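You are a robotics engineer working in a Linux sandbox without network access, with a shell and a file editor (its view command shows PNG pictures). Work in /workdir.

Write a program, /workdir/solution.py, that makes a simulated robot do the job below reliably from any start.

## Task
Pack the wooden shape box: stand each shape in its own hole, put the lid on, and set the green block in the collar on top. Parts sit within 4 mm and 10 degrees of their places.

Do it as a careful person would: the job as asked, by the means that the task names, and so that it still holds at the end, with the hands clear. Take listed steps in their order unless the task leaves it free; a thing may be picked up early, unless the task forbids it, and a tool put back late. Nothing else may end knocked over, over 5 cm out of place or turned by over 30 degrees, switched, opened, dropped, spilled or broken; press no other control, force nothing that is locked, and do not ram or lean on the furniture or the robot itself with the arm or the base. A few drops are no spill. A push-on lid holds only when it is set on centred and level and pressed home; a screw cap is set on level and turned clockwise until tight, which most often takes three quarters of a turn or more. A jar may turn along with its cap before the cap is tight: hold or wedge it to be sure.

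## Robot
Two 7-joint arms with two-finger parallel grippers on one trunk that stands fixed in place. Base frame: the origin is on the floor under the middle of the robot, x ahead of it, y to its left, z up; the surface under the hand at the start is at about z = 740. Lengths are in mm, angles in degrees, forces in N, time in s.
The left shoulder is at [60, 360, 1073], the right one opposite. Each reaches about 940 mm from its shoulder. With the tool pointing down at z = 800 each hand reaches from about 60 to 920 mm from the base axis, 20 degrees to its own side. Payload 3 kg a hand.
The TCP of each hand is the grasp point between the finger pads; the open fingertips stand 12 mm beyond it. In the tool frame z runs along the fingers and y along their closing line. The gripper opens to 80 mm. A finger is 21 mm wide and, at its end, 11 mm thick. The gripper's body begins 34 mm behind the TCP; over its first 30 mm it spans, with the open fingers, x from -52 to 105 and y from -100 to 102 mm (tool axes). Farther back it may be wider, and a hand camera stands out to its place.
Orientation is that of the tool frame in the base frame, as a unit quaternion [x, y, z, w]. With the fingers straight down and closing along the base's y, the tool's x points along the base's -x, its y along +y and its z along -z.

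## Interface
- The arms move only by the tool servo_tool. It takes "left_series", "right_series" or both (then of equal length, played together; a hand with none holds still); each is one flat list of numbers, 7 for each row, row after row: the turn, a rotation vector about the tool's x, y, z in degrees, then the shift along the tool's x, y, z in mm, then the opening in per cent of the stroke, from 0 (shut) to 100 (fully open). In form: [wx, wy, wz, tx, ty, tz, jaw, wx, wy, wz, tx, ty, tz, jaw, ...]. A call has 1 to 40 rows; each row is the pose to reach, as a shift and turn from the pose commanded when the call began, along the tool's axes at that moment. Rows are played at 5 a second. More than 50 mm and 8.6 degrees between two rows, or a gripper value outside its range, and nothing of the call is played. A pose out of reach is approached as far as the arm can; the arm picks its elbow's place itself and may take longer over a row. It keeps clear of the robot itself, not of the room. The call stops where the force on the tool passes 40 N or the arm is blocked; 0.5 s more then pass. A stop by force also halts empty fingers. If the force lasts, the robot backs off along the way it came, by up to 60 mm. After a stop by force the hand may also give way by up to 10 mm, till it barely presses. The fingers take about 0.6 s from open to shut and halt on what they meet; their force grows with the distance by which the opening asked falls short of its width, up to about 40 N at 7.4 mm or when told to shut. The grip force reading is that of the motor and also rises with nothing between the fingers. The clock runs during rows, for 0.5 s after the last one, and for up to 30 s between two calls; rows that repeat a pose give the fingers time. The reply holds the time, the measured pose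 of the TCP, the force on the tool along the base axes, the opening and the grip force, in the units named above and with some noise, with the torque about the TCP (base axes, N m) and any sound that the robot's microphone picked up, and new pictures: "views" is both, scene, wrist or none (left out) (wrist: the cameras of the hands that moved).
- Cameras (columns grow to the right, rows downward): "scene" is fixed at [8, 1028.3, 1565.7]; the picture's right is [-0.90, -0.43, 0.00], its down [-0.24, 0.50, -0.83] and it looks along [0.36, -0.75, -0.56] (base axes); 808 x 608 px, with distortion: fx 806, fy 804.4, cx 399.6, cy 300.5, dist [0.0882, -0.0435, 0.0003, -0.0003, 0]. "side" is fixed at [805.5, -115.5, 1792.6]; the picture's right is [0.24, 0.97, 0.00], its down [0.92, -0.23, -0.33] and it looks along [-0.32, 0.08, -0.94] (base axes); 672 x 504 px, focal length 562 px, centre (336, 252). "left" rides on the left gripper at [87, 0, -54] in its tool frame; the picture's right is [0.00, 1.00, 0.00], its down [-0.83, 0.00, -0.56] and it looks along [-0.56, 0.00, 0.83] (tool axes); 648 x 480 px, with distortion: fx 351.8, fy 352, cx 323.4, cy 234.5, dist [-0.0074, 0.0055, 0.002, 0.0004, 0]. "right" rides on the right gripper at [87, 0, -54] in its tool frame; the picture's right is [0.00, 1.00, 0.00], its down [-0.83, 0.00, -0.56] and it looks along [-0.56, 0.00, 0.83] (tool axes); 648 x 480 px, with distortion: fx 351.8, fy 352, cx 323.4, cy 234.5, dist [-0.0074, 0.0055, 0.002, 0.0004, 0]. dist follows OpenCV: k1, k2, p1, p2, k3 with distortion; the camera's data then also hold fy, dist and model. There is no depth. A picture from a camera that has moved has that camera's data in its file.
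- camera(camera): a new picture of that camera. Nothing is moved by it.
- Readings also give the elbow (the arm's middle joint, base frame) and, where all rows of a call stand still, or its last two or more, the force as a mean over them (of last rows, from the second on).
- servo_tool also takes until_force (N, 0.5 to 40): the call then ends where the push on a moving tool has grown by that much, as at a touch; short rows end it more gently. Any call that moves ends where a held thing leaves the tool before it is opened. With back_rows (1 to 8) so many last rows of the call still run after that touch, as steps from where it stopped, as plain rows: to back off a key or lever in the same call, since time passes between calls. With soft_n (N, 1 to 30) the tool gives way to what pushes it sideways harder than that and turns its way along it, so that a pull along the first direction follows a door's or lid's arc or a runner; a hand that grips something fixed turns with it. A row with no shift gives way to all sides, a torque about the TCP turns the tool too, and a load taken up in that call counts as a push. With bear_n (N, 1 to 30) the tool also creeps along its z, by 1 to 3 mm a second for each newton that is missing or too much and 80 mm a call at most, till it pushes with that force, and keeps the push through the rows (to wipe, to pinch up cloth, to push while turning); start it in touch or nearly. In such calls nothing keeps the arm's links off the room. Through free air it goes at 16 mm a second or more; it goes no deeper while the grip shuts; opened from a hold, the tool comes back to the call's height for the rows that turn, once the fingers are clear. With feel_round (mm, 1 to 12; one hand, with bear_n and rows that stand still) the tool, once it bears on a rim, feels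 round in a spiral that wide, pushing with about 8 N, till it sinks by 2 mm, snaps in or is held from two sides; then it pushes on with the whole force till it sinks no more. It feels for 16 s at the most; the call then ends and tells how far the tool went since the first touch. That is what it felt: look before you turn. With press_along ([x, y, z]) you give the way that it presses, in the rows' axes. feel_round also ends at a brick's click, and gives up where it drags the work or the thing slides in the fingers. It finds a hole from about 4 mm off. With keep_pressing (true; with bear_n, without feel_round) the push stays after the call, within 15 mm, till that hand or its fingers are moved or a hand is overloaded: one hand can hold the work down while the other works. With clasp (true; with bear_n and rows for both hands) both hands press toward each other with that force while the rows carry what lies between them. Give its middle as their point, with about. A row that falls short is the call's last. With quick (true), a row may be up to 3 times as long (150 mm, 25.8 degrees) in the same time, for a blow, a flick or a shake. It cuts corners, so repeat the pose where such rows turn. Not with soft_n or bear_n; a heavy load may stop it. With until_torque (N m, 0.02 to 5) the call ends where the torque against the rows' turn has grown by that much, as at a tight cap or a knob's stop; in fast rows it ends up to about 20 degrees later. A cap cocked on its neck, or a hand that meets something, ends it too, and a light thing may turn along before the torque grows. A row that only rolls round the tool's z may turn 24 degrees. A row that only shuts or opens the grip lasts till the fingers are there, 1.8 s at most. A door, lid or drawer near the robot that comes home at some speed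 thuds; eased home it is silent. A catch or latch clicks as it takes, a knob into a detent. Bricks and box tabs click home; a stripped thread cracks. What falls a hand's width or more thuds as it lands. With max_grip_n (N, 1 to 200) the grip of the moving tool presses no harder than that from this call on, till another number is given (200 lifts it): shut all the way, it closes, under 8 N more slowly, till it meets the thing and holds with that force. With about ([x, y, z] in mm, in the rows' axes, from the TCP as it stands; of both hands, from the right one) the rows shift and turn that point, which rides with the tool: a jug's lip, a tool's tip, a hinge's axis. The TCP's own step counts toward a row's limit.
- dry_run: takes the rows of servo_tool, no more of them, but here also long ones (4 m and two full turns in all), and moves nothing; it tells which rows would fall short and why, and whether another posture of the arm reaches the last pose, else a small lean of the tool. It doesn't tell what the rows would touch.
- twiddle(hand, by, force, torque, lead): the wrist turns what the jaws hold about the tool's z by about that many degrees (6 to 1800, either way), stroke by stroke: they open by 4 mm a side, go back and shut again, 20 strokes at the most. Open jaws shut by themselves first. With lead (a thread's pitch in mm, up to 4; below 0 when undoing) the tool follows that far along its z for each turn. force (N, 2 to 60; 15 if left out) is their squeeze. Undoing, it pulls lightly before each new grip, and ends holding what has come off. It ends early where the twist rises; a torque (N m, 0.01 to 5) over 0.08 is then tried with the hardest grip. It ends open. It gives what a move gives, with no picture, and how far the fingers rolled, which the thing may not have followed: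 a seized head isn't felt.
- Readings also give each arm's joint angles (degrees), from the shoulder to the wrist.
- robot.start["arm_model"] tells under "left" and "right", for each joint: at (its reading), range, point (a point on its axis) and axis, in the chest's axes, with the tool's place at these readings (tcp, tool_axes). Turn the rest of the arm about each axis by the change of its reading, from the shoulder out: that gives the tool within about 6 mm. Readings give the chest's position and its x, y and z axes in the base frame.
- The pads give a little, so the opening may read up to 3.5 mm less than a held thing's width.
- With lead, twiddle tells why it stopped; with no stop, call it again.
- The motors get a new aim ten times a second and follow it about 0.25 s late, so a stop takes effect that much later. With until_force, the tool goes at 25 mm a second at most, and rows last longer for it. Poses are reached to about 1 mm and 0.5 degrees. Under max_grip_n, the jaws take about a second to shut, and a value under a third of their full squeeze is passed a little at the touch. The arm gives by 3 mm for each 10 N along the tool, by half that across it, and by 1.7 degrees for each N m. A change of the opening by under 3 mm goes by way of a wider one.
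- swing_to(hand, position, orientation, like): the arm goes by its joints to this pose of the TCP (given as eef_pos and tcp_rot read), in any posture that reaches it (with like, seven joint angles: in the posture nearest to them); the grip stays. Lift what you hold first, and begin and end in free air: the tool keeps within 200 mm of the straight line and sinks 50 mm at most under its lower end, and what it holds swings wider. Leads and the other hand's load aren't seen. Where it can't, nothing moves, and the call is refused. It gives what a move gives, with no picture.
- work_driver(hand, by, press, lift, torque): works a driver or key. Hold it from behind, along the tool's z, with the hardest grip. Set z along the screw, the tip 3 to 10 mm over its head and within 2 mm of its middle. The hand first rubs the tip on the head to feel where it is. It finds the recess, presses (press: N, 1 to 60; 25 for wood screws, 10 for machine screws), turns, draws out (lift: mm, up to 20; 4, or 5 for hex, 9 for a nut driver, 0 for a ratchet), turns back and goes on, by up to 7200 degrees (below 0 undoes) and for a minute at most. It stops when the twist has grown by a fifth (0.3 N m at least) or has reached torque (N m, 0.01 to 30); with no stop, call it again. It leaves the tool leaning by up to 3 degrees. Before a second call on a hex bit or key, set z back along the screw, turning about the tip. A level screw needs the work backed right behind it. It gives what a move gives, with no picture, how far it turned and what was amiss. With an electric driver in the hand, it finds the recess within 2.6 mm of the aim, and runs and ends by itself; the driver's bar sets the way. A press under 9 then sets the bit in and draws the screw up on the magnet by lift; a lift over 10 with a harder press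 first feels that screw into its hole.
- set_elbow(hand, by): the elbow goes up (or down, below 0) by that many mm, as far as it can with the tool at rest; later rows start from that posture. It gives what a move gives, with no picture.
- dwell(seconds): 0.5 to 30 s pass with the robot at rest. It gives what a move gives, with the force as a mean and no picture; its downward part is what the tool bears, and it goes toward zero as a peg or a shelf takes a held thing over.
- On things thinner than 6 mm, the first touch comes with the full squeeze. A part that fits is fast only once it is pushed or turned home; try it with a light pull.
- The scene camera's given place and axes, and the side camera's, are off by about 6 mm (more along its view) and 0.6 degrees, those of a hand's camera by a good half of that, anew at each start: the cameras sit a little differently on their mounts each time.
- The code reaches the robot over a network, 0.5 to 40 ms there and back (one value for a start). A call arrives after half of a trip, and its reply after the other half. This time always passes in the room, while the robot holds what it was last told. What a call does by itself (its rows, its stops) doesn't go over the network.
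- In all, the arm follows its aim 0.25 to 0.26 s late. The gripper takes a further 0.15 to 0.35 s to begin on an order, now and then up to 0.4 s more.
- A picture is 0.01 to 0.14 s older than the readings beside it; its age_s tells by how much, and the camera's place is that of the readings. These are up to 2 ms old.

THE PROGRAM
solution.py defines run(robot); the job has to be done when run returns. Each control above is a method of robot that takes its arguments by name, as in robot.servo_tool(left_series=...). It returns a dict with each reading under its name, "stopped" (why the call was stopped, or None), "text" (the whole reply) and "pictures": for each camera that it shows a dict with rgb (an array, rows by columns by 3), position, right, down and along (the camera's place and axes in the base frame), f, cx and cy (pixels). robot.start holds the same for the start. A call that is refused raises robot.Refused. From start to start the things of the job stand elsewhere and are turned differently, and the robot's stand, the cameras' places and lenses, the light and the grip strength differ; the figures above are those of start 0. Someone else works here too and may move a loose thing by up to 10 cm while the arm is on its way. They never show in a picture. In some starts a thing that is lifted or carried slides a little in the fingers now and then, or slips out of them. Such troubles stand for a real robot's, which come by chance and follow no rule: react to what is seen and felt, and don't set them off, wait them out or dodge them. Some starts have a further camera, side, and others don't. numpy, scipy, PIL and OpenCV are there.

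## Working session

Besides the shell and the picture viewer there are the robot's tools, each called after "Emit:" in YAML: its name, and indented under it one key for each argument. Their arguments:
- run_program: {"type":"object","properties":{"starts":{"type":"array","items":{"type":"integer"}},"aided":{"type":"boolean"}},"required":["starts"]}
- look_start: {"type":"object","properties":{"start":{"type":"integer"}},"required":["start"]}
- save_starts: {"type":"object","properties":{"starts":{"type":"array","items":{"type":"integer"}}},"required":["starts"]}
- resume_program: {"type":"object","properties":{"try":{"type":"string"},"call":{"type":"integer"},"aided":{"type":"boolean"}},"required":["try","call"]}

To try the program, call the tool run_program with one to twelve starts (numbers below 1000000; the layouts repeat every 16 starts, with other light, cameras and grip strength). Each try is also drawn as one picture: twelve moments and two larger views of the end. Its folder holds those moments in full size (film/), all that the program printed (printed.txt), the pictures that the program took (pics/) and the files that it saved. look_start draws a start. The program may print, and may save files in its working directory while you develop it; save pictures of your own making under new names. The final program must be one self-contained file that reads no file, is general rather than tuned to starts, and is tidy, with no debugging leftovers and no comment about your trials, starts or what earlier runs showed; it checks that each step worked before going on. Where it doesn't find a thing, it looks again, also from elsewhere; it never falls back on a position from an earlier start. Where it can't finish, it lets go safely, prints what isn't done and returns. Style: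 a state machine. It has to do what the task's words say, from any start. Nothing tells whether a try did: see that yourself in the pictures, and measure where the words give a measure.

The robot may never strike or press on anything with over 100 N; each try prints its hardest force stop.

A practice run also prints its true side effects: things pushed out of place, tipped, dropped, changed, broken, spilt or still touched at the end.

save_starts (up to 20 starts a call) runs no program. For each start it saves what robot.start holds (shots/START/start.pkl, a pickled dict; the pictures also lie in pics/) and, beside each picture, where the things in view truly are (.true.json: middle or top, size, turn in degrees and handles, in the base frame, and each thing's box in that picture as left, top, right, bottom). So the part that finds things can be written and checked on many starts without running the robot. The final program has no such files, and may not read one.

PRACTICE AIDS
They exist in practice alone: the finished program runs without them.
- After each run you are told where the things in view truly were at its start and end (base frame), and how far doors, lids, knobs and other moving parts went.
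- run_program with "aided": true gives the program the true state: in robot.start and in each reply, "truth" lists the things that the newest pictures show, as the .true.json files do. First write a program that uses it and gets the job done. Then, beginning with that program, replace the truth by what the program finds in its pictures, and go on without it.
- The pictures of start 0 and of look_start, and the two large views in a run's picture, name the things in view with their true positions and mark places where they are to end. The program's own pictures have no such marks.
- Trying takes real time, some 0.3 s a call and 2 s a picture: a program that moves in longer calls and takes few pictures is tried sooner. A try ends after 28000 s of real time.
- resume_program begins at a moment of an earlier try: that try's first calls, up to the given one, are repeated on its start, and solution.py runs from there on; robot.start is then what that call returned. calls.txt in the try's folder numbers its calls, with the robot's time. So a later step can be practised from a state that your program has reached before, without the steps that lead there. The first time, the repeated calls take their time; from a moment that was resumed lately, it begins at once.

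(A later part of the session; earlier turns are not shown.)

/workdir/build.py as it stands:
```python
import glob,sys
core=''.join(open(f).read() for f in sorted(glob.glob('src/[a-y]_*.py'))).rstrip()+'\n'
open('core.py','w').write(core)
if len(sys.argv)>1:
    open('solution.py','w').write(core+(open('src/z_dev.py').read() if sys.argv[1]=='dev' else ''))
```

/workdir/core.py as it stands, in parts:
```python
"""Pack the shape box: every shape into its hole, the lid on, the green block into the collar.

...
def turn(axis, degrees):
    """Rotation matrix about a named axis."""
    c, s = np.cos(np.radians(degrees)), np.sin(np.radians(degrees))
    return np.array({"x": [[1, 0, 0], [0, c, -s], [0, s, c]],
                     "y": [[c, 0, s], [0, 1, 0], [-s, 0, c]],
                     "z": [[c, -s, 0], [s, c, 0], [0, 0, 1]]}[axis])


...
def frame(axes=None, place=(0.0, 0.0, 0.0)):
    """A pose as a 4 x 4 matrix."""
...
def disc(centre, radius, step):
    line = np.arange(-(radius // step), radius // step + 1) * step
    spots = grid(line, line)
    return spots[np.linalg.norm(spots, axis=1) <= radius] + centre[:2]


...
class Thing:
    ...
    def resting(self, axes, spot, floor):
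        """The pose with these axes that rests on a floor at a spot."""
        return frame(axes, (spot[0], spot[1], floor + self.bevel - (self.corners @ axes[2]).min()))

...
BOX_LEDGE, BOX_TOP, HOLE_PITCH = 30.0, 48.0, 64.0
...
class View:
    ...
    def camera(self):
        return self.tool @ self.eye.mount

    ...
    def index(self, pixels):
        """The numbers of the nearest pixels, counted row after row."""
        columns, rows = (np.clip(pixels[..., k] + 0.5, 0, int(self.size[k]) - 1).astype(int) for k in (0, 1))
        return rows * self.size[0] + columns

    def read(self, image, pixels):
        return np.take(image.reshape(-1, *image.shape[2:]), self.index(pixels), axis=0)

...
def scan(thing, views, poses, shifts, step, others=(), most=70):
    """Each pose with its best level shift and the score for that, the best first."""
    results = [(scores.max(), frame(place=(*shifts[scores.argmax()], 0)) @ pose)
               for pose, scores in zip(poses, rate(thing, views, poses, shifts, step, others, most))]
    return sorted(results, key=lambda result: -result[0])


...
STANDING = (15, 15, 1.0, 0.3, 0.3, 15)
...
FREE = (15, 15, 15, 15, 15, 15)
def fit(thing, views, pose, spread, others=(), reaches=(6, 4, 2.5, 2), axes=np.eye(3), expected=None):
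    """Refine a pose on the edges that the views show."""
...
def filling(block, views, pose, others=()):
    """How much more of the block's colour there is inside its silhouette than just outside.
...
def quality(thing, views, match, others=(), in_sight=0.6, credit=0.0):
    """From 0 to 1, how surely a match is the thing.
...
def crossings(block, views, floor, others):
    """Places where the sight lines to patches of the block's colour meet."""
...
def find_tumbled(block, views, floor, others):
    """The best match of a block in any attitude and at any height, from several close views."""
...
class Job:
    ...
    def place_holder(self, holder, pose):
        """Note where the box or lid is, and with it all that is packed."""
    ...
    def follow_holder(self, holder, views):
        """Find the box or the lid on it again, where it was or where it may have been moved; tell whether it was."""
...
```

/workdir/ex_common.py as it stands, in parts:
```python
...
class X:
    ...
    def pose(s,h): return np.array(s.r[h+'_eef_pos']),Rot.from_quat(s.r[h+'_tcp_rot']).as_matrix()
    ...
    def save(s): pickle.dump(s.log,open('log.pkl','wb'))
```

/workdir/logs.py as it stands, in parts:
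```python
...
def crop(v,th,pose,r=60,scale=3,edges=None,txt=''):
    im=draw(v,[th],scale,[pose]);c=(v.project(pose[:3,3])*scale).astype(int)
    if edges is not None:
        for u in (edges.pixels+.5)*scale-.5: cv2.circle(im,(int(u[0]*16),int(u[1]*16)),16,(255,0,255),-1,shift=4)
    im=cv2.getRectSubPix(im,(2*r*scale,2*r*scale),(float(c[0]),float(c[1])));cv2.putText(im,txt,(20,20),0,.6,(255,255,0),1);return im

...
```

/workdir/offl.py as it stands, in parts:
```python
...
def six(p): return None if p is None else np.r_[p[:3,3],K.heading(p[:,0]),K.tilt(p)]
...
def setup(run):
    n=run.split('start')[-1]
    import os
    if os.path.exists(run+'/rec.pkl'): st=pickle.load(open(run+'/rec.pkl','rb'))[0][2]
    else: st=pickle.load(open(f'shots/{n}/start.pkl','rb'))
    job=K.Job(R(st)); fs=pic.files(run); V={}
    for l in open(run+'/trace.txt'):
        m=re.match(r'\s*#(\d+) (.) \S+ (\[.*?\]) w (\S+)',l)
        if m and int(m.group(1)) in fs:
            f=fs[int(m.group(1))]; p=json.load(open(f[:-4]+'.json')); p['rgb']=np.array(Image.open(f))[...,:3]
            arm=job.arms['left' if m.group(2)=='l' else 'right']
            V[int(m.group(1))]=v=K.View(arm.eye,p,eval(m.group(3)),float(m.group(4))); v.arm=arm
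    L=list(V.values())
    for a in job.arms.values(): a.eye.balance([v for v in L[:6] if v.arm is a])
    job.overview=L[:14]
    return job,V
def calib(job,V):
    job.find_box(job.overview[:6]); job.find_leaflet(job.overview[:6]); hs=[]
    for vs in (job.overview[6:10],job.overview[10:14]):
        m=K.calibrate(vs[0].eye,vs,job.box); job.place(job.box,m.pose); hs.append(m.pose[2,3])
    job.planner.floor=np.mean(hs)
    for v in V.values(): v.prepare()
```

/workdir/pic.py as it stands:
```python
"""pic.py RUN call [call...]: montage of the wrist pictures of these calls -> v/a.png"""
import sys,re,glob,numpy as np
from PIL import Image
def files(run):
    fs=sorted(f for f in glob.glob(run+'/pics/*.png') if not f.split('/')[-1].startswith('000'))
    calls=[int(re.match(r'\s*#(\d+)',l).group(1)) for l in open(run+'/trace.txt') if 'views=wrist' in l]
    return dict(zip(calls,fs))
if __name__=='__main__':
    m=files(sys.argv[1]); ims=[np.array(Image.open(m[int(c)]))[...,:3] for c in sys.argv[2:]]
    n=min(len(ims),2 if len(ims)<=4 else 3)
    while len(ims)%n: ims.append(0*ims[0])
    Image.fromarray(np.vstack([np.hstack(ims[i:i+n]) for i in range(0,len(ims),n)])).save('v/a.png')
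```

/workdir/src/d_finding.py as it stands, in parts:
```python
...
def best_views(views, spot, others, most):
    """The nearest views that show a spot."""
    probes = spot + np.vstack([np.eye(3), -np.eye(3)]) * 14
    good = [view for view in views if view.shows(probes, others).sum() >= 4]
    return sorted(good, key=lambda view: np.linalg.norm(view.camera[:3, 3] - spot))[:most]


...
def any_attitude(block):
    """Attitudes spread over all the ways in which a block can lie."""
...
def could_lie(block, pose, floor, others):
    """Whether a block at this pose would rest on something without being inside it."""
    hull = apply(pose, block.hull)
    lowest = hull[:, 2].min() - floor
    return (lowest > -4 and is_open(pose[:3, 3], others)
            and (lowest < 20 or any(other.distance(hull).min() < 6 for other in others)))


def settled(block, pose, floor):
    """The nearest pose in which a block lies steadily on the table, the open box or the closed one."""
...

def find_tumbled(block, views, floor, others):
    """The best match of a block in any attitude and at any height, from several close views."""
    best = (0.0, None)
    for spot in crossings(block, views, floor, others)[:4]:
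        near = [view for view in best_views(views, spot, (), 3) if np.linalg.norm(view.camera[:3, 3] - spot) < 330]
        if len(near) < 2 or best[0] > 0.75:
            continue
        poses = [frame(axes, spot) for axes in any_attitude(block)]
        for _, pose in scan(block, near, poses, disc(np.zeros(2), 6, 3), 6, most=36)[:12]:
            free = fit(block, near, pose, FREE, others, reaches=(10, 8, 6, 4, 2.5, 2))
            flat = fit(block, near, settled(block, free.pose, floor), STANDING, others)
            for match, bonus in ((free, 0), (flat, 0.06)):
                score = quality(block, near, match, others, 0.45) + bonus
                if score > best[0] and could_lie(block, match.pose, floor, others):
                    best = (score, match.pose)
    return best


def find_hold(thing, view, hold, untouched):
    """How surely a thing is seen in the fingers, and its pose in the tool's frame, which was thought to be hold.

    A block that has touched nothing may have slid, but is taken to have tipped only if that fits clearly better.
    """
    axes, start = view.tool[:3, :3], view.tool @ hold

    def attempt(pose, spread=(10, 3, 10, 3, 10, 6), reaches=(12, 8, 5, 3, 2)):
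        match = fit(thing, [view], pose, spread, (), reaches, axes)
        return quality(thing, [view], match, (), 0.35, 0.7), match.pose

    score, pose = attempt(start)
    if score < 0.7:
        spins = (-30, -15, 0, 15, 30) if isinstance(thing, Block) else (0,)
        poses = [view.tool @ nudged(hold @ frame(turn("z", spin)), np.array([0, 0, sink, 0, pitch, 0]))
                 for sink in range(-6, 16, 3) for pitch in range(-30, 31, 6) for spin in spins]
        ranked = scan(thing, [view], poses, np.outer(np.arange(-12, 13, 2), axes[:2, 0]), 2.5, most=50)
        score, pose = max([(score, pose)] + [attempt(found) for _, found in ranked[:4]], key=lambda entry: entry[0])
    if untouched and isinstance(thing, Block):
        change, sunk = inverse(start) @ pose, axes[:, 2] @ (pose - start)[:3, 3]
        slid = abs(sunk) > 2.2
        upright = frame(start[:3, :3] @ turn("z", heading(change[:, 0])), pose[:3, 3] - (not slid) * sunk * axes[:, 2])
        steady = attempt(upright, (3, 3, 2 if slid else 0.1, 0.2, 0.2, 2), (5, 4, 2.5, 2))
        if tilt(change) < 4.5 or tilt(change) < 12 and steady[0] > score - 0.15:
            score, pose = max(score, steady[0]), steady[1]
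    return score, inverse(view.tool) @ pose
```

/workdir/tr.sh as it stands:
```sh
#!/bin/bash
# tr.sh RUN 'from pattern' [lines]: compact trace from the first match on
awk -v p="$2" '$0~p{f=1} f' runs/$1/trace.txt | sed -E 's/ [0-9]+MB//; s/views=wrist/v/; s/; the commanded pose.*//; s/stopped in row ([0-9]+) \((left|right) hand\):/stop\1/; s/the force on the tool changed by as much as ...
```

View /workdir/v/a.png

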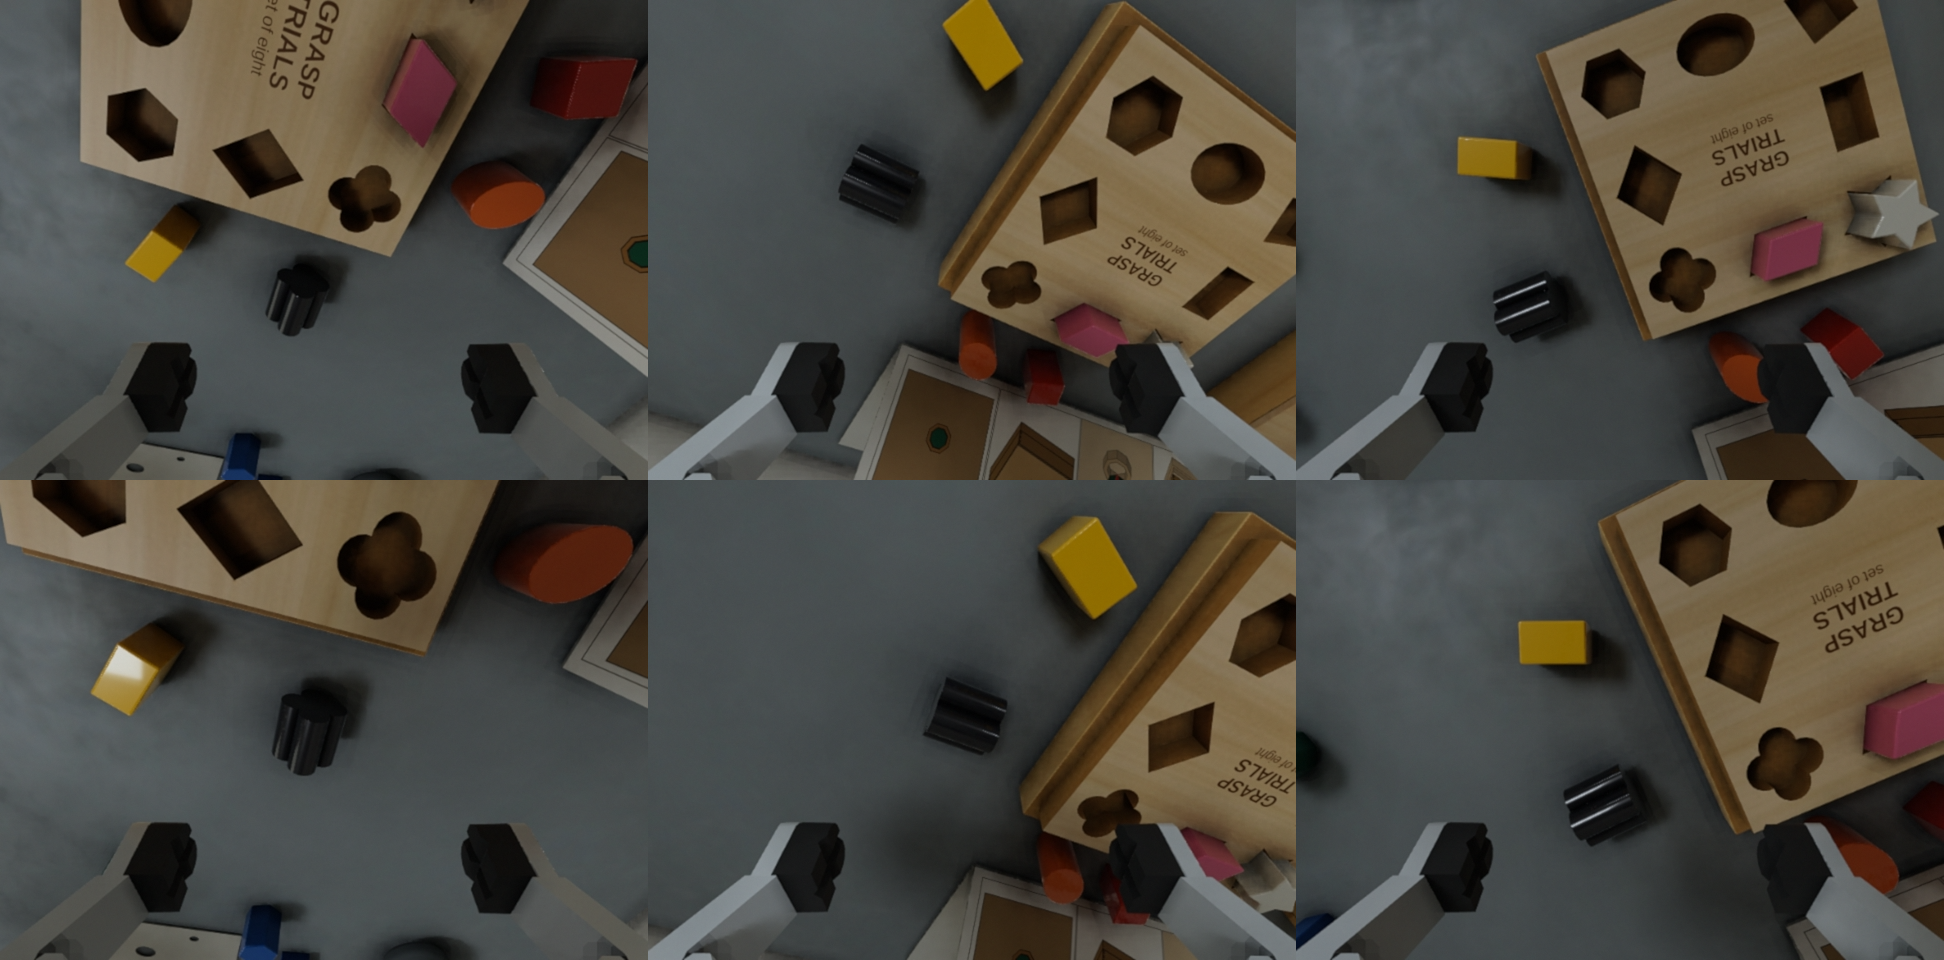

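```bash
cd /workdir && export OMP_NUM_THREADS=1 && cat > t36.py <<'E'
from offl import *
job,V=setup('runs/019_start125'); calib(job,V); ks=sorted(V); b=job.shapes[2]
rows=[]
for g in ([91,93,95],[131,133,135]):
    vs=[V[k] for k in g]
    print('cross',[np.round(c) for c in K.crossings(b,vs,job.floor,[job.box])[:5]])
    best=None
    for bearing in range(0,180,10):
        for spin in (0,45):
            p=K.frame(K.turn('z',bearing)@K.turn('y',90)@K.turn('z',spin),(699,54,761))
            m=K.fit(b,vs,p,K.FREE,[job.box],reaches=(10,8,6,4,2.5,2))
            if best is None or m.support>best[0].support: best=(m,bearing,spin)
    m=best[0]; print(best[1:],m.support,K.quality(b,vs,m,[job.box],0.45),K.filling(b,vs,m.pose),six(m.pose),m.pose[:3,:3])
    for v in vs:
        mm=K.fit(b,[v],m.pose,K.RESTING); print('   ',mm.support,six(mm.pose))
    rows.append(np.hstack([crop(v,b,m.pose,60,4) for v in vs]))
Image.fromarray(np.vstack(rows)).save('v/a.png')
E
python3 t36.py
```

```text
cross [array([615.,  93., 747.]), array([705.,  63., 746.]), array([704.,  75., 765.]), array([827., 162., 749.]), array([743., 187., 797.])]
(80, 0) 0.7401960784313726 0.7401960784313726 0.60512584 [698.3   53.64 760.87 151.48  89.53] [[-0.01 -1.   -0.04]
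 [ 0.01 -0.04  1.  ]
 [-1.    0.01  0.01]]
    0.7714285714285715 [698.35  53.65 760.87 151.29  89.53]
    0.6615384615384615 [698.4   53.62 760.87 151.7   89.53]
    0.7101449275362319 [698.13  53.64 760.87 151.76  89.53]
cross [array([616.,  94., 749.]), array([705.,  73., 765.]), array([761., 194., 772.]), array([759., 191., 785.]), array([731., 170., 823.])]
(100, 0) 0.7733990147783252 0.7733990147783252 0.6645063 [ 698.35   53.3   760.91 -127.96   90.65] [[-0.01 -1.   -0.04]
 [-0.01 -0.03  1.  ]
 [-1.    0.01 -0.01]]
    0.8260869565217391 [ 698.24   53.4   760.91 -127.77   90.65]
    0.8181818181818182 [ 698.77   53.32  760.91 -127.99   90.65]
    0.75 [ 698.22   53.25  760.91 -127.99   90.65]
```

View /workdir/v/a.png

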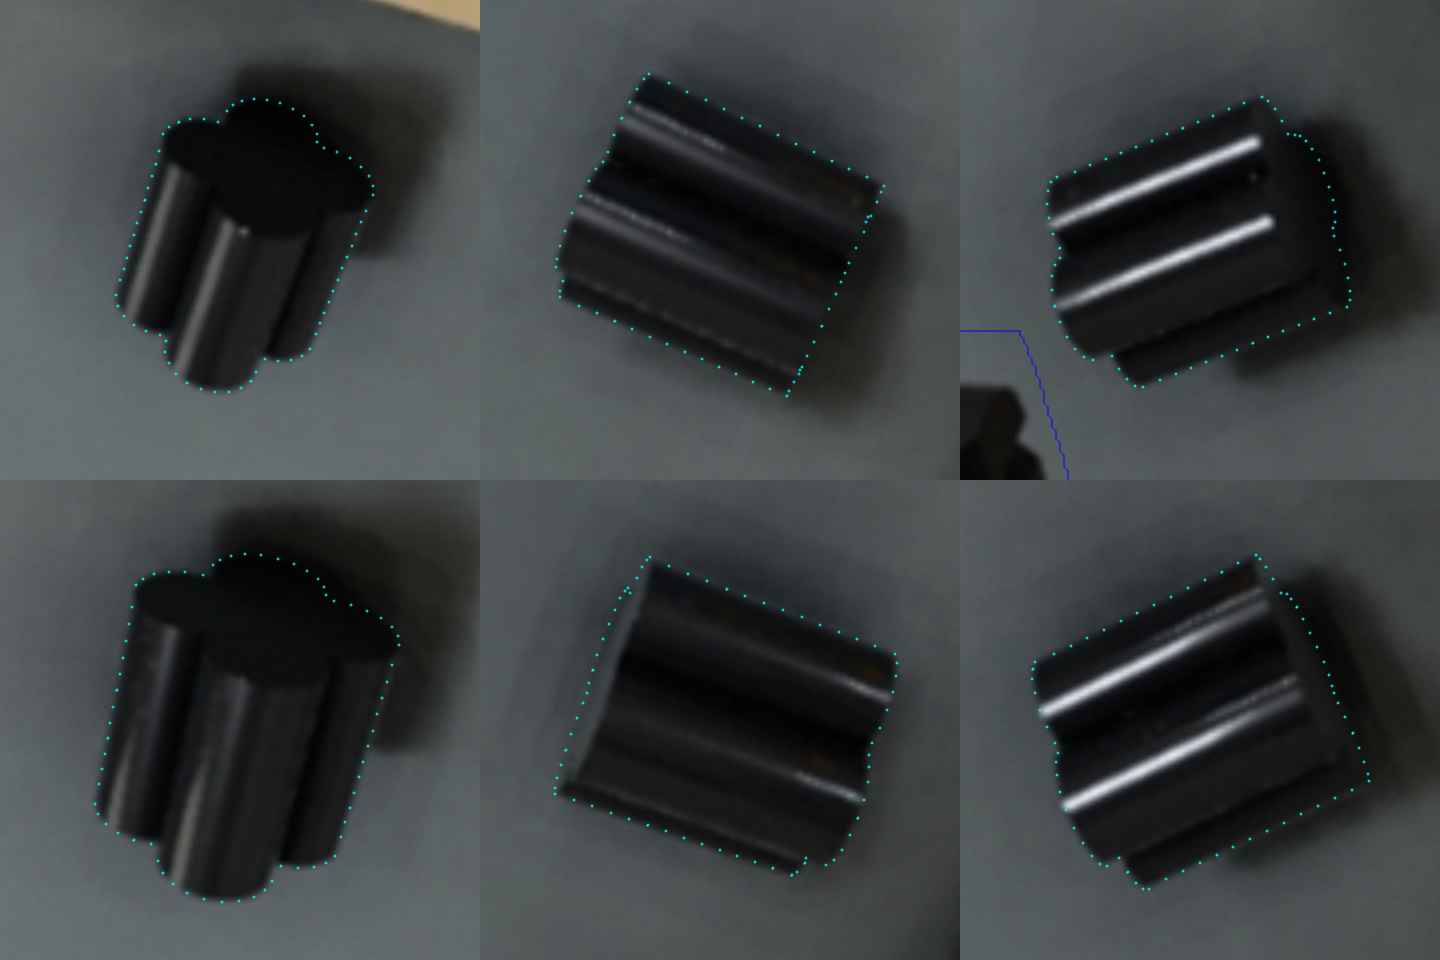

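```bash
cd /workdir && export OMP_NUM_THREADS=1 && cat > t37.py <<'E'
"""regression of find_tumbled on the recorded close-up searches"""
from offl import *
import glob
names={'green':'green block'}
for run in sorted(glob.glob('runs/01[5-9]*')):
    if len(sys.argv)>1 and not any(a in run for a in sys.argv[1:]): continue
    cases=[];views=[];name=None;n=0;holder=None;old=None
    for l in open(run+'/trace.txt'):
        if l.startswith('SEARCH'): name=l.split()[1]; name=names.get(name,name); views=[]; n=0
        elif re.match(r'[A-Z]',l): name=None
        m=re.match(r'\s*#(\d+) (.) \S+ (\[.*?\]).*views=wrist',l)
        if m: views.append((int(m.group(1)),eval(m.group(3))))
        if l.startswith('  tumbled'): old=l.strip()
        if l.startswith('  located'):
            if name and name!='lid' and old and len(views)>=2 and max(v[1][2] for v in views)<960 and n<3: cases.append((name,[v[0] for v in views],old,l.strip())); n+=1
            views=[];old=None
    if not cases: continue
    job,V=setup(run); calib(job,V)
    seen={}
    for name,calls,old,loc in cases:
        seen[name]=seen.get(name,0)+1
        if seen[name]>4: continue
        b=[p for p in job.blocks if p.name==name][0]
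        t=time.process_time(); s,p=K.find_tumbled(b,[V[k] for k in calls],job.floor,[job.box])
        print(run[5:],name,calls[0],'new %.2f'%s,None if p is None else six(p).round().tolist(),'%.0fs'%(time.process_time()-t),'| old',re.sub(r'\.\d+([,\]])',r'\1',old[8:]),'|',loc.split('truth')[1],flush=True)
    del job,V
E
time python3 t37.py > v/t37_old.txt; cat v/t37_old.txt
```

```text
015_start83 parallelogram 58 new 0.88 [465.0, -154.0, 754.0, 68.0, 90.0] 8s | old 0.88 [465, -153, 753, 68, 90] |  None
015_start83 green block 224 new 0.87 [658.0, 41.0, 755.0, 171.0, 90.0] 4s | old 0.92 [657, 40, 755, -109, 89] |  None
016_start101 hexagon 119 new 0.72 [714.0, -158.0, 759.0, 89.0, 0.0] 7s | old 0.72 [714, -158, 759, 29, 0] |  None
017_start114 clover 73 new 0.46 [276.0, -158.0, 758.0, 110.0, 90.0] 6s | old 0.49 [276, -157, 761, 103, 90] |  (77, [276.0, -161.0, 758.0], -76.0, 90)
017_start114 clover 85 new 0.82 [276.0, -161.0, 758.0, 104.0, 90.0] 6s | old 0.53 [275, -158, 763, 104, 90] |  (89, [276.0, -161.0, 758.0], -76.0, 90)
017_start114 clover 160 new 0.59 [278.0, -160.0, 758.0, 104.0, 90.0] 9s | old 0.52 [276, -156, 763, 103, 89] |  (164, [276.0, -161.0, 758.0], -76.0, 90)
018_start115 parallelogram 74 new 0.77 [637.0, 150.0, 808.0, 83.0, 0.0] 9s | old 0.77 [637, 149, 808, 82, 0] |  (78, [637.0, 150.0, 808.0], 82.0, 0)
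018_start115 clover 105 new 0.58 [626.0, 4.0, 760.0, 154.0, 0.0] 19s | old 0.56 [625, 3, 759, 154, 0] |  (109, [626.0, 4.0, 760.0], 19.0, 180)
018_start115 rectangle 123 new 0.88 [608.0, 216.0, 807.0, -173.0, 90.0] 6s | old 0.89 [607, 216, 807, 6, 90] |  (127, [608.0, 217.0, 807.0], -174.0, 90)
018_start115 diamond 141 new 0.78 [540.0, -34.0, 755.0, -22.0, 90.0] 6s | old 0.84 [539, -33, 754, 157, 89] |  (145, [540.0, -33.0, 755.0], -24.0, 90)
018_start115 oval 187 new 0.80 [593.0, 139.0, 808.0, 93.0, 0.0] 6s | old 0.8 [593, 138, 808, 93, 0] |  (191, [593.0, 139.0, 808.0], -177.0, 0)
018_start115 diamond 244 new 0.80 [472.0, 3.0, 755.0, 176.0, 90.0] 4s | old 0.8 [471, 3, 754, 175, 90] |  (248, [471.0, 4.0, 755.0], 176.0, 90)
018_start121 rectangle 104 new 0.87 [693.0, -53.0, 752.0, -116.0, 90.0] 5s | old 0.87 [692, -52, 751, -115, 90] |  (108, [692.0, -53.0, 752.0], -58.0, 90)
018_start121 oval 153 new 0.83 [536.0, 127.0, 801.0, 91.0, 29.0] 6s | old 0.83 [535, 127, 800, 90, 28] |  (157, [536.0, 127.0, 801.0], 173.0, 29)
018_start121 oval 215 new 0.82 [529.0, 129.0, 799.0, -92.0, 27.0] 6s | old 0.82 [529, 129, 799, -92, 27] |  (219, [530.0, 129.0, 800.0], -179.0, 28)
018_start121 green block 304 new 0.00 None 3s | old 0.91 [631, 199, 839, -157, 0] |  (308, [631.0, 199.0, 840.0], 156.0, 0)
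018_start126 parallelogram 151 new 0.93 [662.0, 190.0, 805.0, 110.0, 64.0] 7s | old 0.93 [662, 189, 804, 109, 63] |  (155, [662.0, 189.0, 805.0], 113.0, 64)
018_start127 parallelogram 61 new 0.75 [682.0, 84.0, 808.0, -93.0, 0.0] 9s | old 0.89 [681, 83, 808, -92, 0] |  (65, [682.0, 84.0, 808.0], 86.0, 0)
018_start127 oval 170 new 0.86 [572.0, 60.0, 808.0, 70.0, 0.0] 4s | old 0.86 [572, 59, 808, 70, 0] |  (174, [572.0, 60.0, 808.0], 159.0, 0)
018_start127 green block 265 new 0.86 [840.0, -70.0, 757.0, -158.0, 90.0] 2s | old 0.86 [839, -69, 756, -158, 90] |  (269, [840.0, -69.0, 757.0], -125.0, 90)
019_start122 clover 81 new 0.79 [644.0, 95.0, 806.0, 143.0, 90.0] 5s | old 0.79 [644, 94, 806, 143, 89] |  (85, [644.0, 95.0, 806.0], -150.0, 90)
019_start122 rectangle 97 new 0.93 [517.0, 154.0, 809.0, 81.0, 0.0] 4s | old 0.93 [517, 154, 808, 80, 0] |  (101, [517.0, 154.0, 808.0], -99.0, 0)
019_start122 oval 143 new 0.83 [528.0, 105.0, 809.0, 109.0, 0.0] 5s | old 0.83 [527, 104, 808, -71, 0] |  (147, [528.0, 105.0, 808.0], 19.0, 0)
019_start125 star 49 new 0.85 [682.0, 240.0, 808.0, 44.0, 0.0] 4s | old 0.85 [681, 239, 808, 44, 0] |  (53, [684.0, 240.0, 808.0], -100.0, 0)
019_start125 clover 91 new 0.31 [705.0, 65.0, 757.0, 1.0, 90.0] 19s | old 0.31 [705, 65, 757, 1, 90] |  (95, [699.0, 54.0, 761.0], -178.0, 90)
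019_start125 clover 105 new 0.45 [625.0, -351.0, 762.0, 138.0, 0.0] 9s | old 0.45 [624, -350, 761, 138, 0] |  (109, [699.0, 54.0, 761.0], -178.0, 90)
019_start125 clover 111 new 0.37 [687.0, 56.0, 755.0, -177.0, 90.0] 9s | old 0.37 [686, 56, 755, -176, 89] |  (115, [699.0, 54.0, 761.0], -178.0, 90)
019_start125 oval 226 new 0.88 [814.0, 98.0, 756.0, 129.0, 90.0] 7s | old 0.89 [813, 98, 756, 129, 89] |  (230, [815.0, 98.0, 755.0], 129.0, 90)
019_start125 clover 318 new 0.33 [704.0, 66.0, 764.0, 2.0, 91.0] 17s | old 0.33 [703, 66, 764, 1, 91] |  (322, [699.0, 54.0, 761.0], -178.0, 90)
019_start127 parallelogram 63 new 0.73 [683.0, 80.0, 808.0, 82.0, 0.0] 22s | old 0.73 [682, 79, 808, 81, 0] |  (67, [683.0, 80.0, 808.0], 81.0, 0)
019_start127 rectangle 109 new 0.00 None 0s | old 0.0 None |  (113, [333.0, 55.0, 752.0], 147.0, 90)
019_start127 rectangle 123 new 0.85 [333.0, 54.0, 753.0, -26.0, 90.0] 5s | old 0.84 [333, 54, 752, -26, 90] |  (127, [333.0, 55.0, 752.0], 147.0, 90)
019_start127 oval 169 new 0.85 [574.0, 59.0, 808.0, 69.0, 0.0] 6s | old 0.86 [573, 58, 808, -110, 0] |  (173, [574.0, 59.0, 808.0], 158.0, 0)
019_start127 star 274 new 0.30 [712.0, 193.0, 803.0, -84.0, 101.0] 8s | old 0.35 [862, 153, 770, -161, 42] |  (278, [707.0, 191.0, 790.0], 55.0, 0)
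019_start127 parallelogram 286 new 0.48 [708.0, 131.0, 798.0, 152.0, 158.0] 8s | old 0.47 [707, 130, 797, 152, 159] |  (290, [709.0, 126.0, 790.0], 88.0, 0)
019_start127 clover 298 new 0.56 [714.0, 64.0, 795.0, -90.0, 17.0] 8s | old 0.55 [714, 64, 794, -90, 17] |  (302, [710.0, 61.0, 790.0], -46.0, 0)
019_start127 rectangle 304 new 0.84 [645.0, 187.0, 790.0, -89.0, 3.0] 6s | old 0.85 [644, 187, 790, -89, 2] |  (308, [645.0, 188.0, 790.0], 90.0, 180)
019_start127 diamond 310 new 0.43 [651.0, 66.0, 797.0, -76.0, 32.0] 6s | old 0.43 [645, 59, 799, 90, 7] |  (314, [645.0, 61.0, 790.0], 2.0, 0)
019_start127 square 322 new 0.40 [581.0, 192.0, 799.0, 17.0, 10.0] 9s | old 0.0 None |  (326, [580.0, 189.0, 790.0], 19.0, 0)
019_start127 green block 452 new 0.33 [852.0, -87.0, 776.0, -98.0, 40.0] 5s | old 0.32 [852, -86, 775, -96, 40] |  (456, [871.0, -99.0, 757.0], -152.0, 90)
019_start127 green block 464 new 0.80 [871.0, -99.0, 756.0, -176.0, 90.0] 3s | old 0.8 [870, -99, 756, -175, 89] |  (468, [871.0, -99.0, 757.0], -152.0, 90)
real	7m59.009s
user	7m39.733s
sys	0m2.569s
```

```bash
cd /workdir && export OMP_NUM_THREADS=1 && cp -r src src_v019 && python3 - <<'E'
p='src/d_finding.py'; s=open(p).read()
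old=s[s.index('def find_tumbled'):s.index('def find_hold')]
new='''def find_tumbled(block, views, floor, others):
    """The best match of a block in any attitude and at any height, from several close views.

    A shadow draws the sight lines aside, so a block on its side is sought farther round the spot.
    """
    best, attitudes = (0.0, None), any_attitude(block)
    for spot in crossings(block, views, floor, others)[:4]:
        near = [view for view in best_views(views, spot, (), 3) if np.linalg.norm(view.camera[:3, 3] - spot) < 330]
        if len(near) < 2 or best[0] > 0.75:
            continue
        level = floor + BOX_TOP * (spot[2] > floor + BOX_TOP)
        lying = [block.resting(axes, spot, level) for axes in attitudes if abs(axes[2, 2]) < 0.1]
        anyhow = [frame(axes, spot) for axes in attitudes]
        for _, pose in (scan(block, near, lying, disc(np.zeros(2), 30, 3), 4, most=36)[:5]
                        + scan(block, near, anyhow, disc(np.zeros(2), 9, 3), 6, most=36)[:12]):
            free = fit(block, near, pose, FREE, others, reaches=(10, 8, 6, 4, 2.5, 2))
            flat = fit(block, near, settled(block, free.pose, floor), STANDING, others)
            for match, bonus in ((free, 0), (flat, 0.06)):
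                score = quality(block, near, match, others, 0.45) + bonus
                if score > best[0] and could_lie(block, match.pose, floor, others):
                    best = (score, match.pose)
    return best


'''
open(p,'w').write(s.replace(old,new))
E
python3 build.py && time python3 t37.py 125 114 018_start115 019_start127 | cut -c1-190
```

```text
017_start114 clover 73 new 0.81 [276.0, -161.0, 757.0, 104.0, 90.0] 8s | old 0.49 [276, -157, 761, 103, 90] |  (77, [276.0, -161.0, 758.0], -76.0, 90)
017_start114 clover 85 new 0.82 [276.0, -161.0, 758.0, 104.0, 90.0] 8s | old 0.53 [275, -158, 763, 104, 90] |  (89, [276.0, -161.0, 758.0], -76.0, 90)
017_start114 clover 160 new 0.79 [276.0, -161.0, 758.0, 104.0, 90.0] 8s | old 0.52 [276, -156, 763, 103, 89] |  (164, [276.0, -161.0, 758.0], -76.0, 90)
018_start115 parallelogram 74 new 0.77 [637.0, 150.0, 808.0, 83.0, 0.0] 12s | old 0.77 [637, 149, 808, 82, 0] |  (78, [637.0, 150.0, 808.0], 82.0, 0)
018_start115 clover 105 new 0.57 [626.0, 4.0, 760.0, 154.0, 0.0] 26s | old 0.56 [625, 3, 759, 154, 0] |  (109, [626.0, 4.0, 760.0], 19.0, 180)
018_start115 rectangle 123 new 0.88 [608.0, 216.0, 807.0, 7.0, 90.0] 9s | old 0.89 [607, 216, 807, 6, 90] |  (127, [608.0, 217.0, 807.0], -174.0, 90)
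018_start115 diamond 141 new 0.78 [540.0, -34.0, 755.0, 158.0, 90.0] 9s | old 0.84 [539, -33, 754, 157, 89] |  (145, [540.0, -33.0, 755.0], -24.0, 90)
018_start115 oval 187 new 0.80 [593.0, 139.0, 808.0, 93.0, 0.0] 10s | old 0.8 [593, 138, 808, 93, 0] |  (191, [593.0, 139.0, 808.0], -177.0, 0)
018_start115 diamond 244 new 0.81 [472.0, 3.0, 755.0, -4.0, 90.0] 7s | old 0.8 [471, 3, 754, 175, 90] |  (248, [471.0, 4.0, 755.0], 176.0, 90)
019_start125 star 49 new 0.85 [682.0, 240.0, 808.0, 44.0, 0.0] 7s | old 0.85 [681, 239, 808, 44, 0] |  (53, [684.0, 240.0, 808.0], -100.0, 0)
019_start125 clover 91 new 0.74 [698.0, 54.0, 761.0, 151.0, 90.0] 32s | old 0.31 [705, 65, 757, 1, 90] |  (95, [699.0, 54.0, 761.0], -178.0, 90)
019_start125 clover 105 new 0.58 [624.0, -353.0, 760.0, -179.0, 90.0] 14s | old 0.45 [624, -350, 761, 138, 0] |  (109, [699.0, 54.0, 761.0], -178.0, 90)
019_start125 clover 111 new 0.73 [699.0, 53.0, 760.0, 177.0, 90.0] 13s | old 0.37 [686, 56, 755, -176, 89] |  (115, [699.0, 54.0, 761.0], -178.0, 90)
019_start125 oval 226 new 0.88 [814.0, 98.0, 756.0, 129.0, 90.0] 10s | old 0.89 [813, 98, 756, 129, 89] |  (230, [815.0, 98.0, 755.0], 129.0, 90)
019_start125 clover 318 new 0.77 [698.0, 54.0, 761.0, 117.0, 91.0] 8s | old 0.33 [703, 66, 764, 1, 91] |  (322, [699.0, 54.0, 761.0], -178.0, 90)
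019_start127 parallelogram 63 new 0.73 [683.0, 80.0, 808.0, 82.0, 0.0] 35s | old 0.73 [682, 79, 808, 81, 0] |  (67, [683.0, 80.0, 808.0], 81.0, 0)
019_start127 rectangle 109 new 0.00 None 0s | old 0.0 None |  (113, [333.0, 55.0, 752.0], 147.0, 90)
019_start127 rectangle 123 new 0.85 [333.0, 54.0, 753.0, -26.0, 90.0] 9s | old 0.84 [333, 54, 752, -26, 90] |  (127, [333.0, 55.0, 752.0], 147.0, 90)
019_start127 oval 169 new 0.85 [574.0, 59.0, 808.0, 69.0, 0.0] 9s | old 0.86 [573, 58, 808, -110, 0] |  (173, [574.0, 59.0, 808.0], 158.0, 0)
019_start127 star 274 new 0.36 [713.0, 198.0, 801.0, -82.0, 39.0] 9s | old 0.35 [862, 153, 770, -161, 42] |  (278, [707.0, 191.0, 790.0], 55.0, 0)
019_start127 parallelogram 286 new 0.43 [710.0, 126.0, 807.0, -88.0, 0.0] 9s | old 0.47 [707, 130, 797, 152, 159] |  (290, [709.0, 126.0, 790.0], 88.0, 0)
019_start127 clover 298 new 0.39 [709.0, 61.0, 798.0, -1.0, 7.0] 11s | old 0.55 [714, 64, 794, -90, 17] |  (302, [710.0, 61.0, 790.0], -46.0, 0)
019_start127 rectangle 304 new 0.84 [645.0, 187.0, 790.0, -89.0, 3.0] 9s | old 0.85 [644, 187, 790, -89, 2] |  (308, [645.0, 188.0, 790.0], 90.0, 180)
019_start127 diamond 310 new 0.48 [650.0, 64.0, 796.0, 128.0, 84.0] 10s | old 0.43 [645, 59, 799, 90, 7] |  (314, [645.0, 61.0, 790.0], 2.0, 0)
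019_start127 square 322 new 0.61 [586.0, 191.0, 796.0, 90.0, 88.0] 14s | old 0.0 None |  (326, [580.0, 189.0, 790.0], 19.0, 0)
019_start127 green block 452 new 0.83 [871.0, -99.0, 756.0, -44.0, 90.0] 8s | old 0.32 [852, -86, 775, -96, 40] |  (456, [871.0, -99.0, 757.0], -152.0, 90)
019_start127 green block 464 new 0.81 [871.0, -99.0, 756.0, 29.0, 90.0] 4s | old 0.8 [870, -99, 756, -175, 89] |  (468, [871.0, -99.0, 757.0], -152.0, 90)
real	6m38.827s
user	6m28.318s
sys	0m1.792s
```

```bash
cd /workdir && ./tr.sh 019_start127 'drop lid' 70 all
```

```text
SABOTAGE drop lid 30 31
  #246 l 625.7 [598.1,97.2,892.3] w 48.1 F [-0.9,-0.2,-3.3] 
  #247 l 626.7 [595.3,90.9,891.3] w 48.1 F [0.3,0,-3.2] 
  #248 l 628 [595.6,90.8,891.7] w 56.3 F [0.1,-0.3,0.7] 
  #249 l 629.9 [595.6,90.8,891.7] w 0 F [0.1,-0.3,0.6] 
RECOVER lid 142s
  #250 l 631.5 [595,91.5,941.5] w 0 F [0,-0.2,-0.1] 
CHOOSE lid 142s
SEARCH lid 142s
  #252 l 636.5 [589.2,156.7,1033.9] w 80 F [-0.1,-0.4,-0.1] v 
  #254 l 642 [543.6,52.3,1034.6] w 80 F [-0.3,0.5,0.7] v 
  #256 l 646 [593.8,87.5,1042.2] w 80 F [-0.2,-1.8,-0.2] v 
  holder False [596.1,90.67,739.95,-76.81,0.05]
  seated lid False q 0.09 sup 0.15 n 696 [-0.3,-3.2,-2.6,-1.6,2.8]
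  slanting 0.93 1 [594.8,98.04,792.5,12.96,22.09]
  located True [595,98,793,13,22] truth (256,[586,89,823],-74,22)
CHOOSE lid 164s
  plan lid left TABLE 24.4 pick [578,82,851,-31,-6,21] put [450,-270,803,-45,0,0] w 48.74 61.74
LOOK lid 169s
  #258 l 676.6 [577.7,80.8,952.1] w 61.9 F [0.3,0.1,0.3] v 
  thing True q 0.82 sup 0.82 n 183 [594.48,97.51,792.51,12.89,22.09]
  plan lid left TABLE 24.22 pick [577,81,851,-31,-6,21] put [450,-270,803,-45,-0,-0] w 48.74 61.74
GRASP lid 174s
  #259 l 682.9 [577.7,81.5,880.3] w 61.9 F [0.7,-0.2,-0.1] v 
  #260 l 685.8 [576.8,81.4,851.5] w 61.9 F [-0.2,0.5,0] until_force=6 
  #261 l 687.3 [576.9,81.6,851.5] w 48.2 F [-1.1,0.3,0.3] 
  #262 l 689.7 [576.5,81.5,936.9] w 48.2 F [-0.4,0.3,-3.2] v 
  hold 0.67 moved [-0.3,0,0.1,0,-0.3,-0.6]
CARRY lid 174s
  #264 l 695.3 [450.3,-269.7,832.8] w 48.2 F [0.1,-0.2,-2.5] v 
  hold 0.73 moved [-0.2,-0.3,0.2,0.1,0.1,0.3]
SET_DOWN lid 174s
  #265 l 698.4 [450.3,-270.7,805.2] w 48.2 F [-0.2,0.1,-2.9] until_force=4 stop12 touch
RELEASE lid 174s
  #266 l 700.1 [449.8,-269.8,805] w 56.4 F [0.7,-0.6,-0.7] 
  #267 l 701.7 [449.8,-269.7,829.5] w 56.4 F [0.1,1.2,-1.5] 
  #268 l 703.4 [449.1,-269.5,925.3] w 79.9 F [0.3,-0.1,0.2] v 
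  thing True q 0.58 sup 0.58 n 206 [450.78,-271.59,739.73,0.43,0]
CHOOSE lid 174s
INSPECT lid 174s
  #270 l 707.7 [588.3,94.9,943.4] w 79.9 F [0,-0.3,-0.4] v 
  #272 l 711.5 [622.4,88.7,942.2] w 79.9 F [0.2,0,0.6] v 
  holder True [708.41,125.98,740.14,-89.56,0.22]
  seated star False q 0.03 sup 0.09 n 11 [-0,-1.6,-0.1,8.8,0.1]
  seated parallelogram False q 0.18 sup 0.28 n 36 [-0.1,0.4,0.5,-2.5,0.5]
  seated clover False q 0.00 sup 0.00 n 3 [0,1.5,-0,3,0]
  seated rectangle False q 0.16 sup 0.24 n 41 [1.1,-1.4,-0.7,-6.6,0.4]
  seated diamond False q 0.25 sup 0.39 n 59 [0.3,1.1,4.8,-12.4,0.3]
  seated square False q 0.23 sup 0.36 n 73 [1.8,3,0.7,-8.4,0.8]
  seated oval False q 0.07 sup 0.10 n 69 [-0.6,0.5,-0.5,-6,0.5]
  seated hexagon False q 0.29 sup 0.45 n 60 [0.3,0.5,-1.6,2.9,0.5]
CHOOSE lid 178s
SEARCH star 178s
  #274 l 719.4 [753.5,219.2,921.4] w 79.9 F [0.3,-0.1,-0.3] v 
  #276 l 724.2 [747,167.4,922.2] w 79.9 F [0.3,-0.5,-0.2] v 
  #278 l 728.1 [708.8,202.3,924.1] w 79.9 F [0.2,-0.1,0.1] v 
  holder False [708.41,125.98,740.14,-89.56,0.22]
  seated star False q 0.02 sup 0.03 n 111 [-2.3,1.3,-0.4,11.5,0.5]
  tumbled 0.35 [862.18,153.66,770.54,-161.53,42.63]
  located False None truth (278,[707,191,790],55,0)
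  #280 l 749.1 [747.8,253.1,1033.9] w 79.9 F [0.3,-0.1,0.8] v 
  #282 l 754.6 [729.5,139.7,1034.5] w 79.9 F [-0.7,0.1,-0.6] v 
  #284 l 758.6 [693.3,205.1,1043] w 79.9 F [0,-0.3,0.6] v 
  holder False [708.41,125.98,740.14,-89.56,0.22]
  seated star False q 0.02 sup 0.02 n 125 [0.6,0.9,0.1,-11.3,0.4]
  tumbled 0.69 [710.1,188.98,789.97,55.76,3.44]
  located True [710,189,790,56,3] truth (284,[707,191,790],55,0)
CHOOSE star 207s
SEARCH parallelogram 207s
  #286 l 774.2 [756,156.5,921.9] w 79.9 F [-0.3,-0.2,0.5] v 
```

```bash
cd /workdir && export OMP_NUM_THREADS=1 && python3 pic.py runs/019_start125 105 109 && cp v/a.png v/b.png && cat > t38.py <<'E'
from offl import *
job,V=setup('runs/019_start127'); calib(job,V)
print(six(job.box.pose))
true=job.box.pose.copy()
job.packed=set(job.shapes)
job.place_holder(job.box,K.frame(K.turn('z',-76.81),(596.1,90.67,739.95)))
tr=K.track
def spy(*a,**k):
    m=tr(*a,**k); print('  ',six(m.pose),'%.2f %d %.2f'%(m.support,m.points,m.in_sight)); return m
K.track=spy
vs=[V[270],V[272]]
print(job.follow_holder(job.box,vs),six(job.box.pose))
bad=job.box.pose
job.place_holder(job.box,true); print(job.follow_holder(job.box,vs),six(job.box.pose))
Image.fromarray(np.hstack([crop(v,job.box,bad,300,1.3) for v in vs])).save('v/a.png')
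E
python3 t38.py; sed -n 1,30p logs.py
```

```text
[645.11 125.13 739.57 -90.02   0.03]
   [599.22  88.52 739.71 -78.1    0.01] 0.02 220 1.00
   [708.46 125.98 740.14 -89.57   0.21] 0.81 86 0.77
True [708.46 125.98 740.14 -89.57   0.21]
   [644.85 125.46 739.91 -89.57   0.09] 0.99 200 0.99
True [644.85 125.46 739.91 -89.57   0.09]
import pickle,glob,numpy as np
np.set_printoptions(precision=2,suppress=True,linewidth=200)
def load(n):
    d=glob.glob(f'runs/00[56]_start{n}')[0]
    log=pickle.load(open(d+'/log.pkl','rb'))
    T={}
    for h,r,t in log:
        for x in r.get('truth',[]): T[x['name']]=x
    return log,T
import core as K
from scipy.spatial.transform import Rotation as Rot
NAMES={'green block':'top block','lid':'shape box lid','box':'shape box','leaflet':'shape set leaflet'}
OFFS={'oval':90,'diamond':90,'clover':45}
def toolof(r,h): return K.frame(Rot.from_quat(r[h+'_tcp_rot']).as_matrix(),r[h+'_eef_pos'])
def views_of(log):
    st=log[0][1]
    eyes={h:K.Eye(toolof(st,h),st['pictures'][h]) for h in('left','right')}
    V=[]
    for h,r,t in log[1:]:
        if h in r['pictures']:
            v=K.View(eyes[h],r['pictures'][h],r[h+'_eef_pos'],r[h+'_grip_width']);v.tag=t;v.hand=h;V.append(v)
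    for h in eyes: eyes[h].balance([v for v in V if v.hand==h and v.tag=='survey'])
    return eyes,V
def truepose(th,T):
    t=T[NAMES.get(th.name,th.name+' shape')];c=np.array(t['centre'],float)
    if th.name in('box','lid'): c[2]=t['foot_top_z'][0]
    if th.name=='leaflet':
        R=K.turn('z',t['yaw']+90);c=c-R[:,0]*95;c[2]=740
        return K.frame(R@K.LEAFLET_STANDING,c)
    if th.name=='star': c=c-K.turn('z',t['yaw'])[:,1]*2.0Traceback (most recent call last):
  File "/workdir/t38.py", line 15, in <module>
    Image.fromarray(np.hstack([crop(v,job.box,bad,300,1.3) for v in vs])).save('v/a.png')
                               ~~~~^^^^^^^^^^^^^^^^^^^^^^^
  File "/workdir/logs.py", line 46, in crop
    im=draw(v,[th],scale,[pose]);c=(v.project(pose[:3,3])*scale).astype(int)
  File "/workdir/logs.py", line 36, in draw
    cv2.drawContours(im,[c*scale for c in cs],-1,(0,0,255),1)
    ~~~~~~~~~~~~~~~~^^^^^^^^^^^^^^^^^^^^^^^^^^^^^^^^^^^^^^^^^
cv2.error: OpenCV(4.12.0) /io/opencv/modules/imgproc/src/drawing.cpp:2546: error: (-215:Assertion failed) npoints > 0 in function 'drawContours'
```

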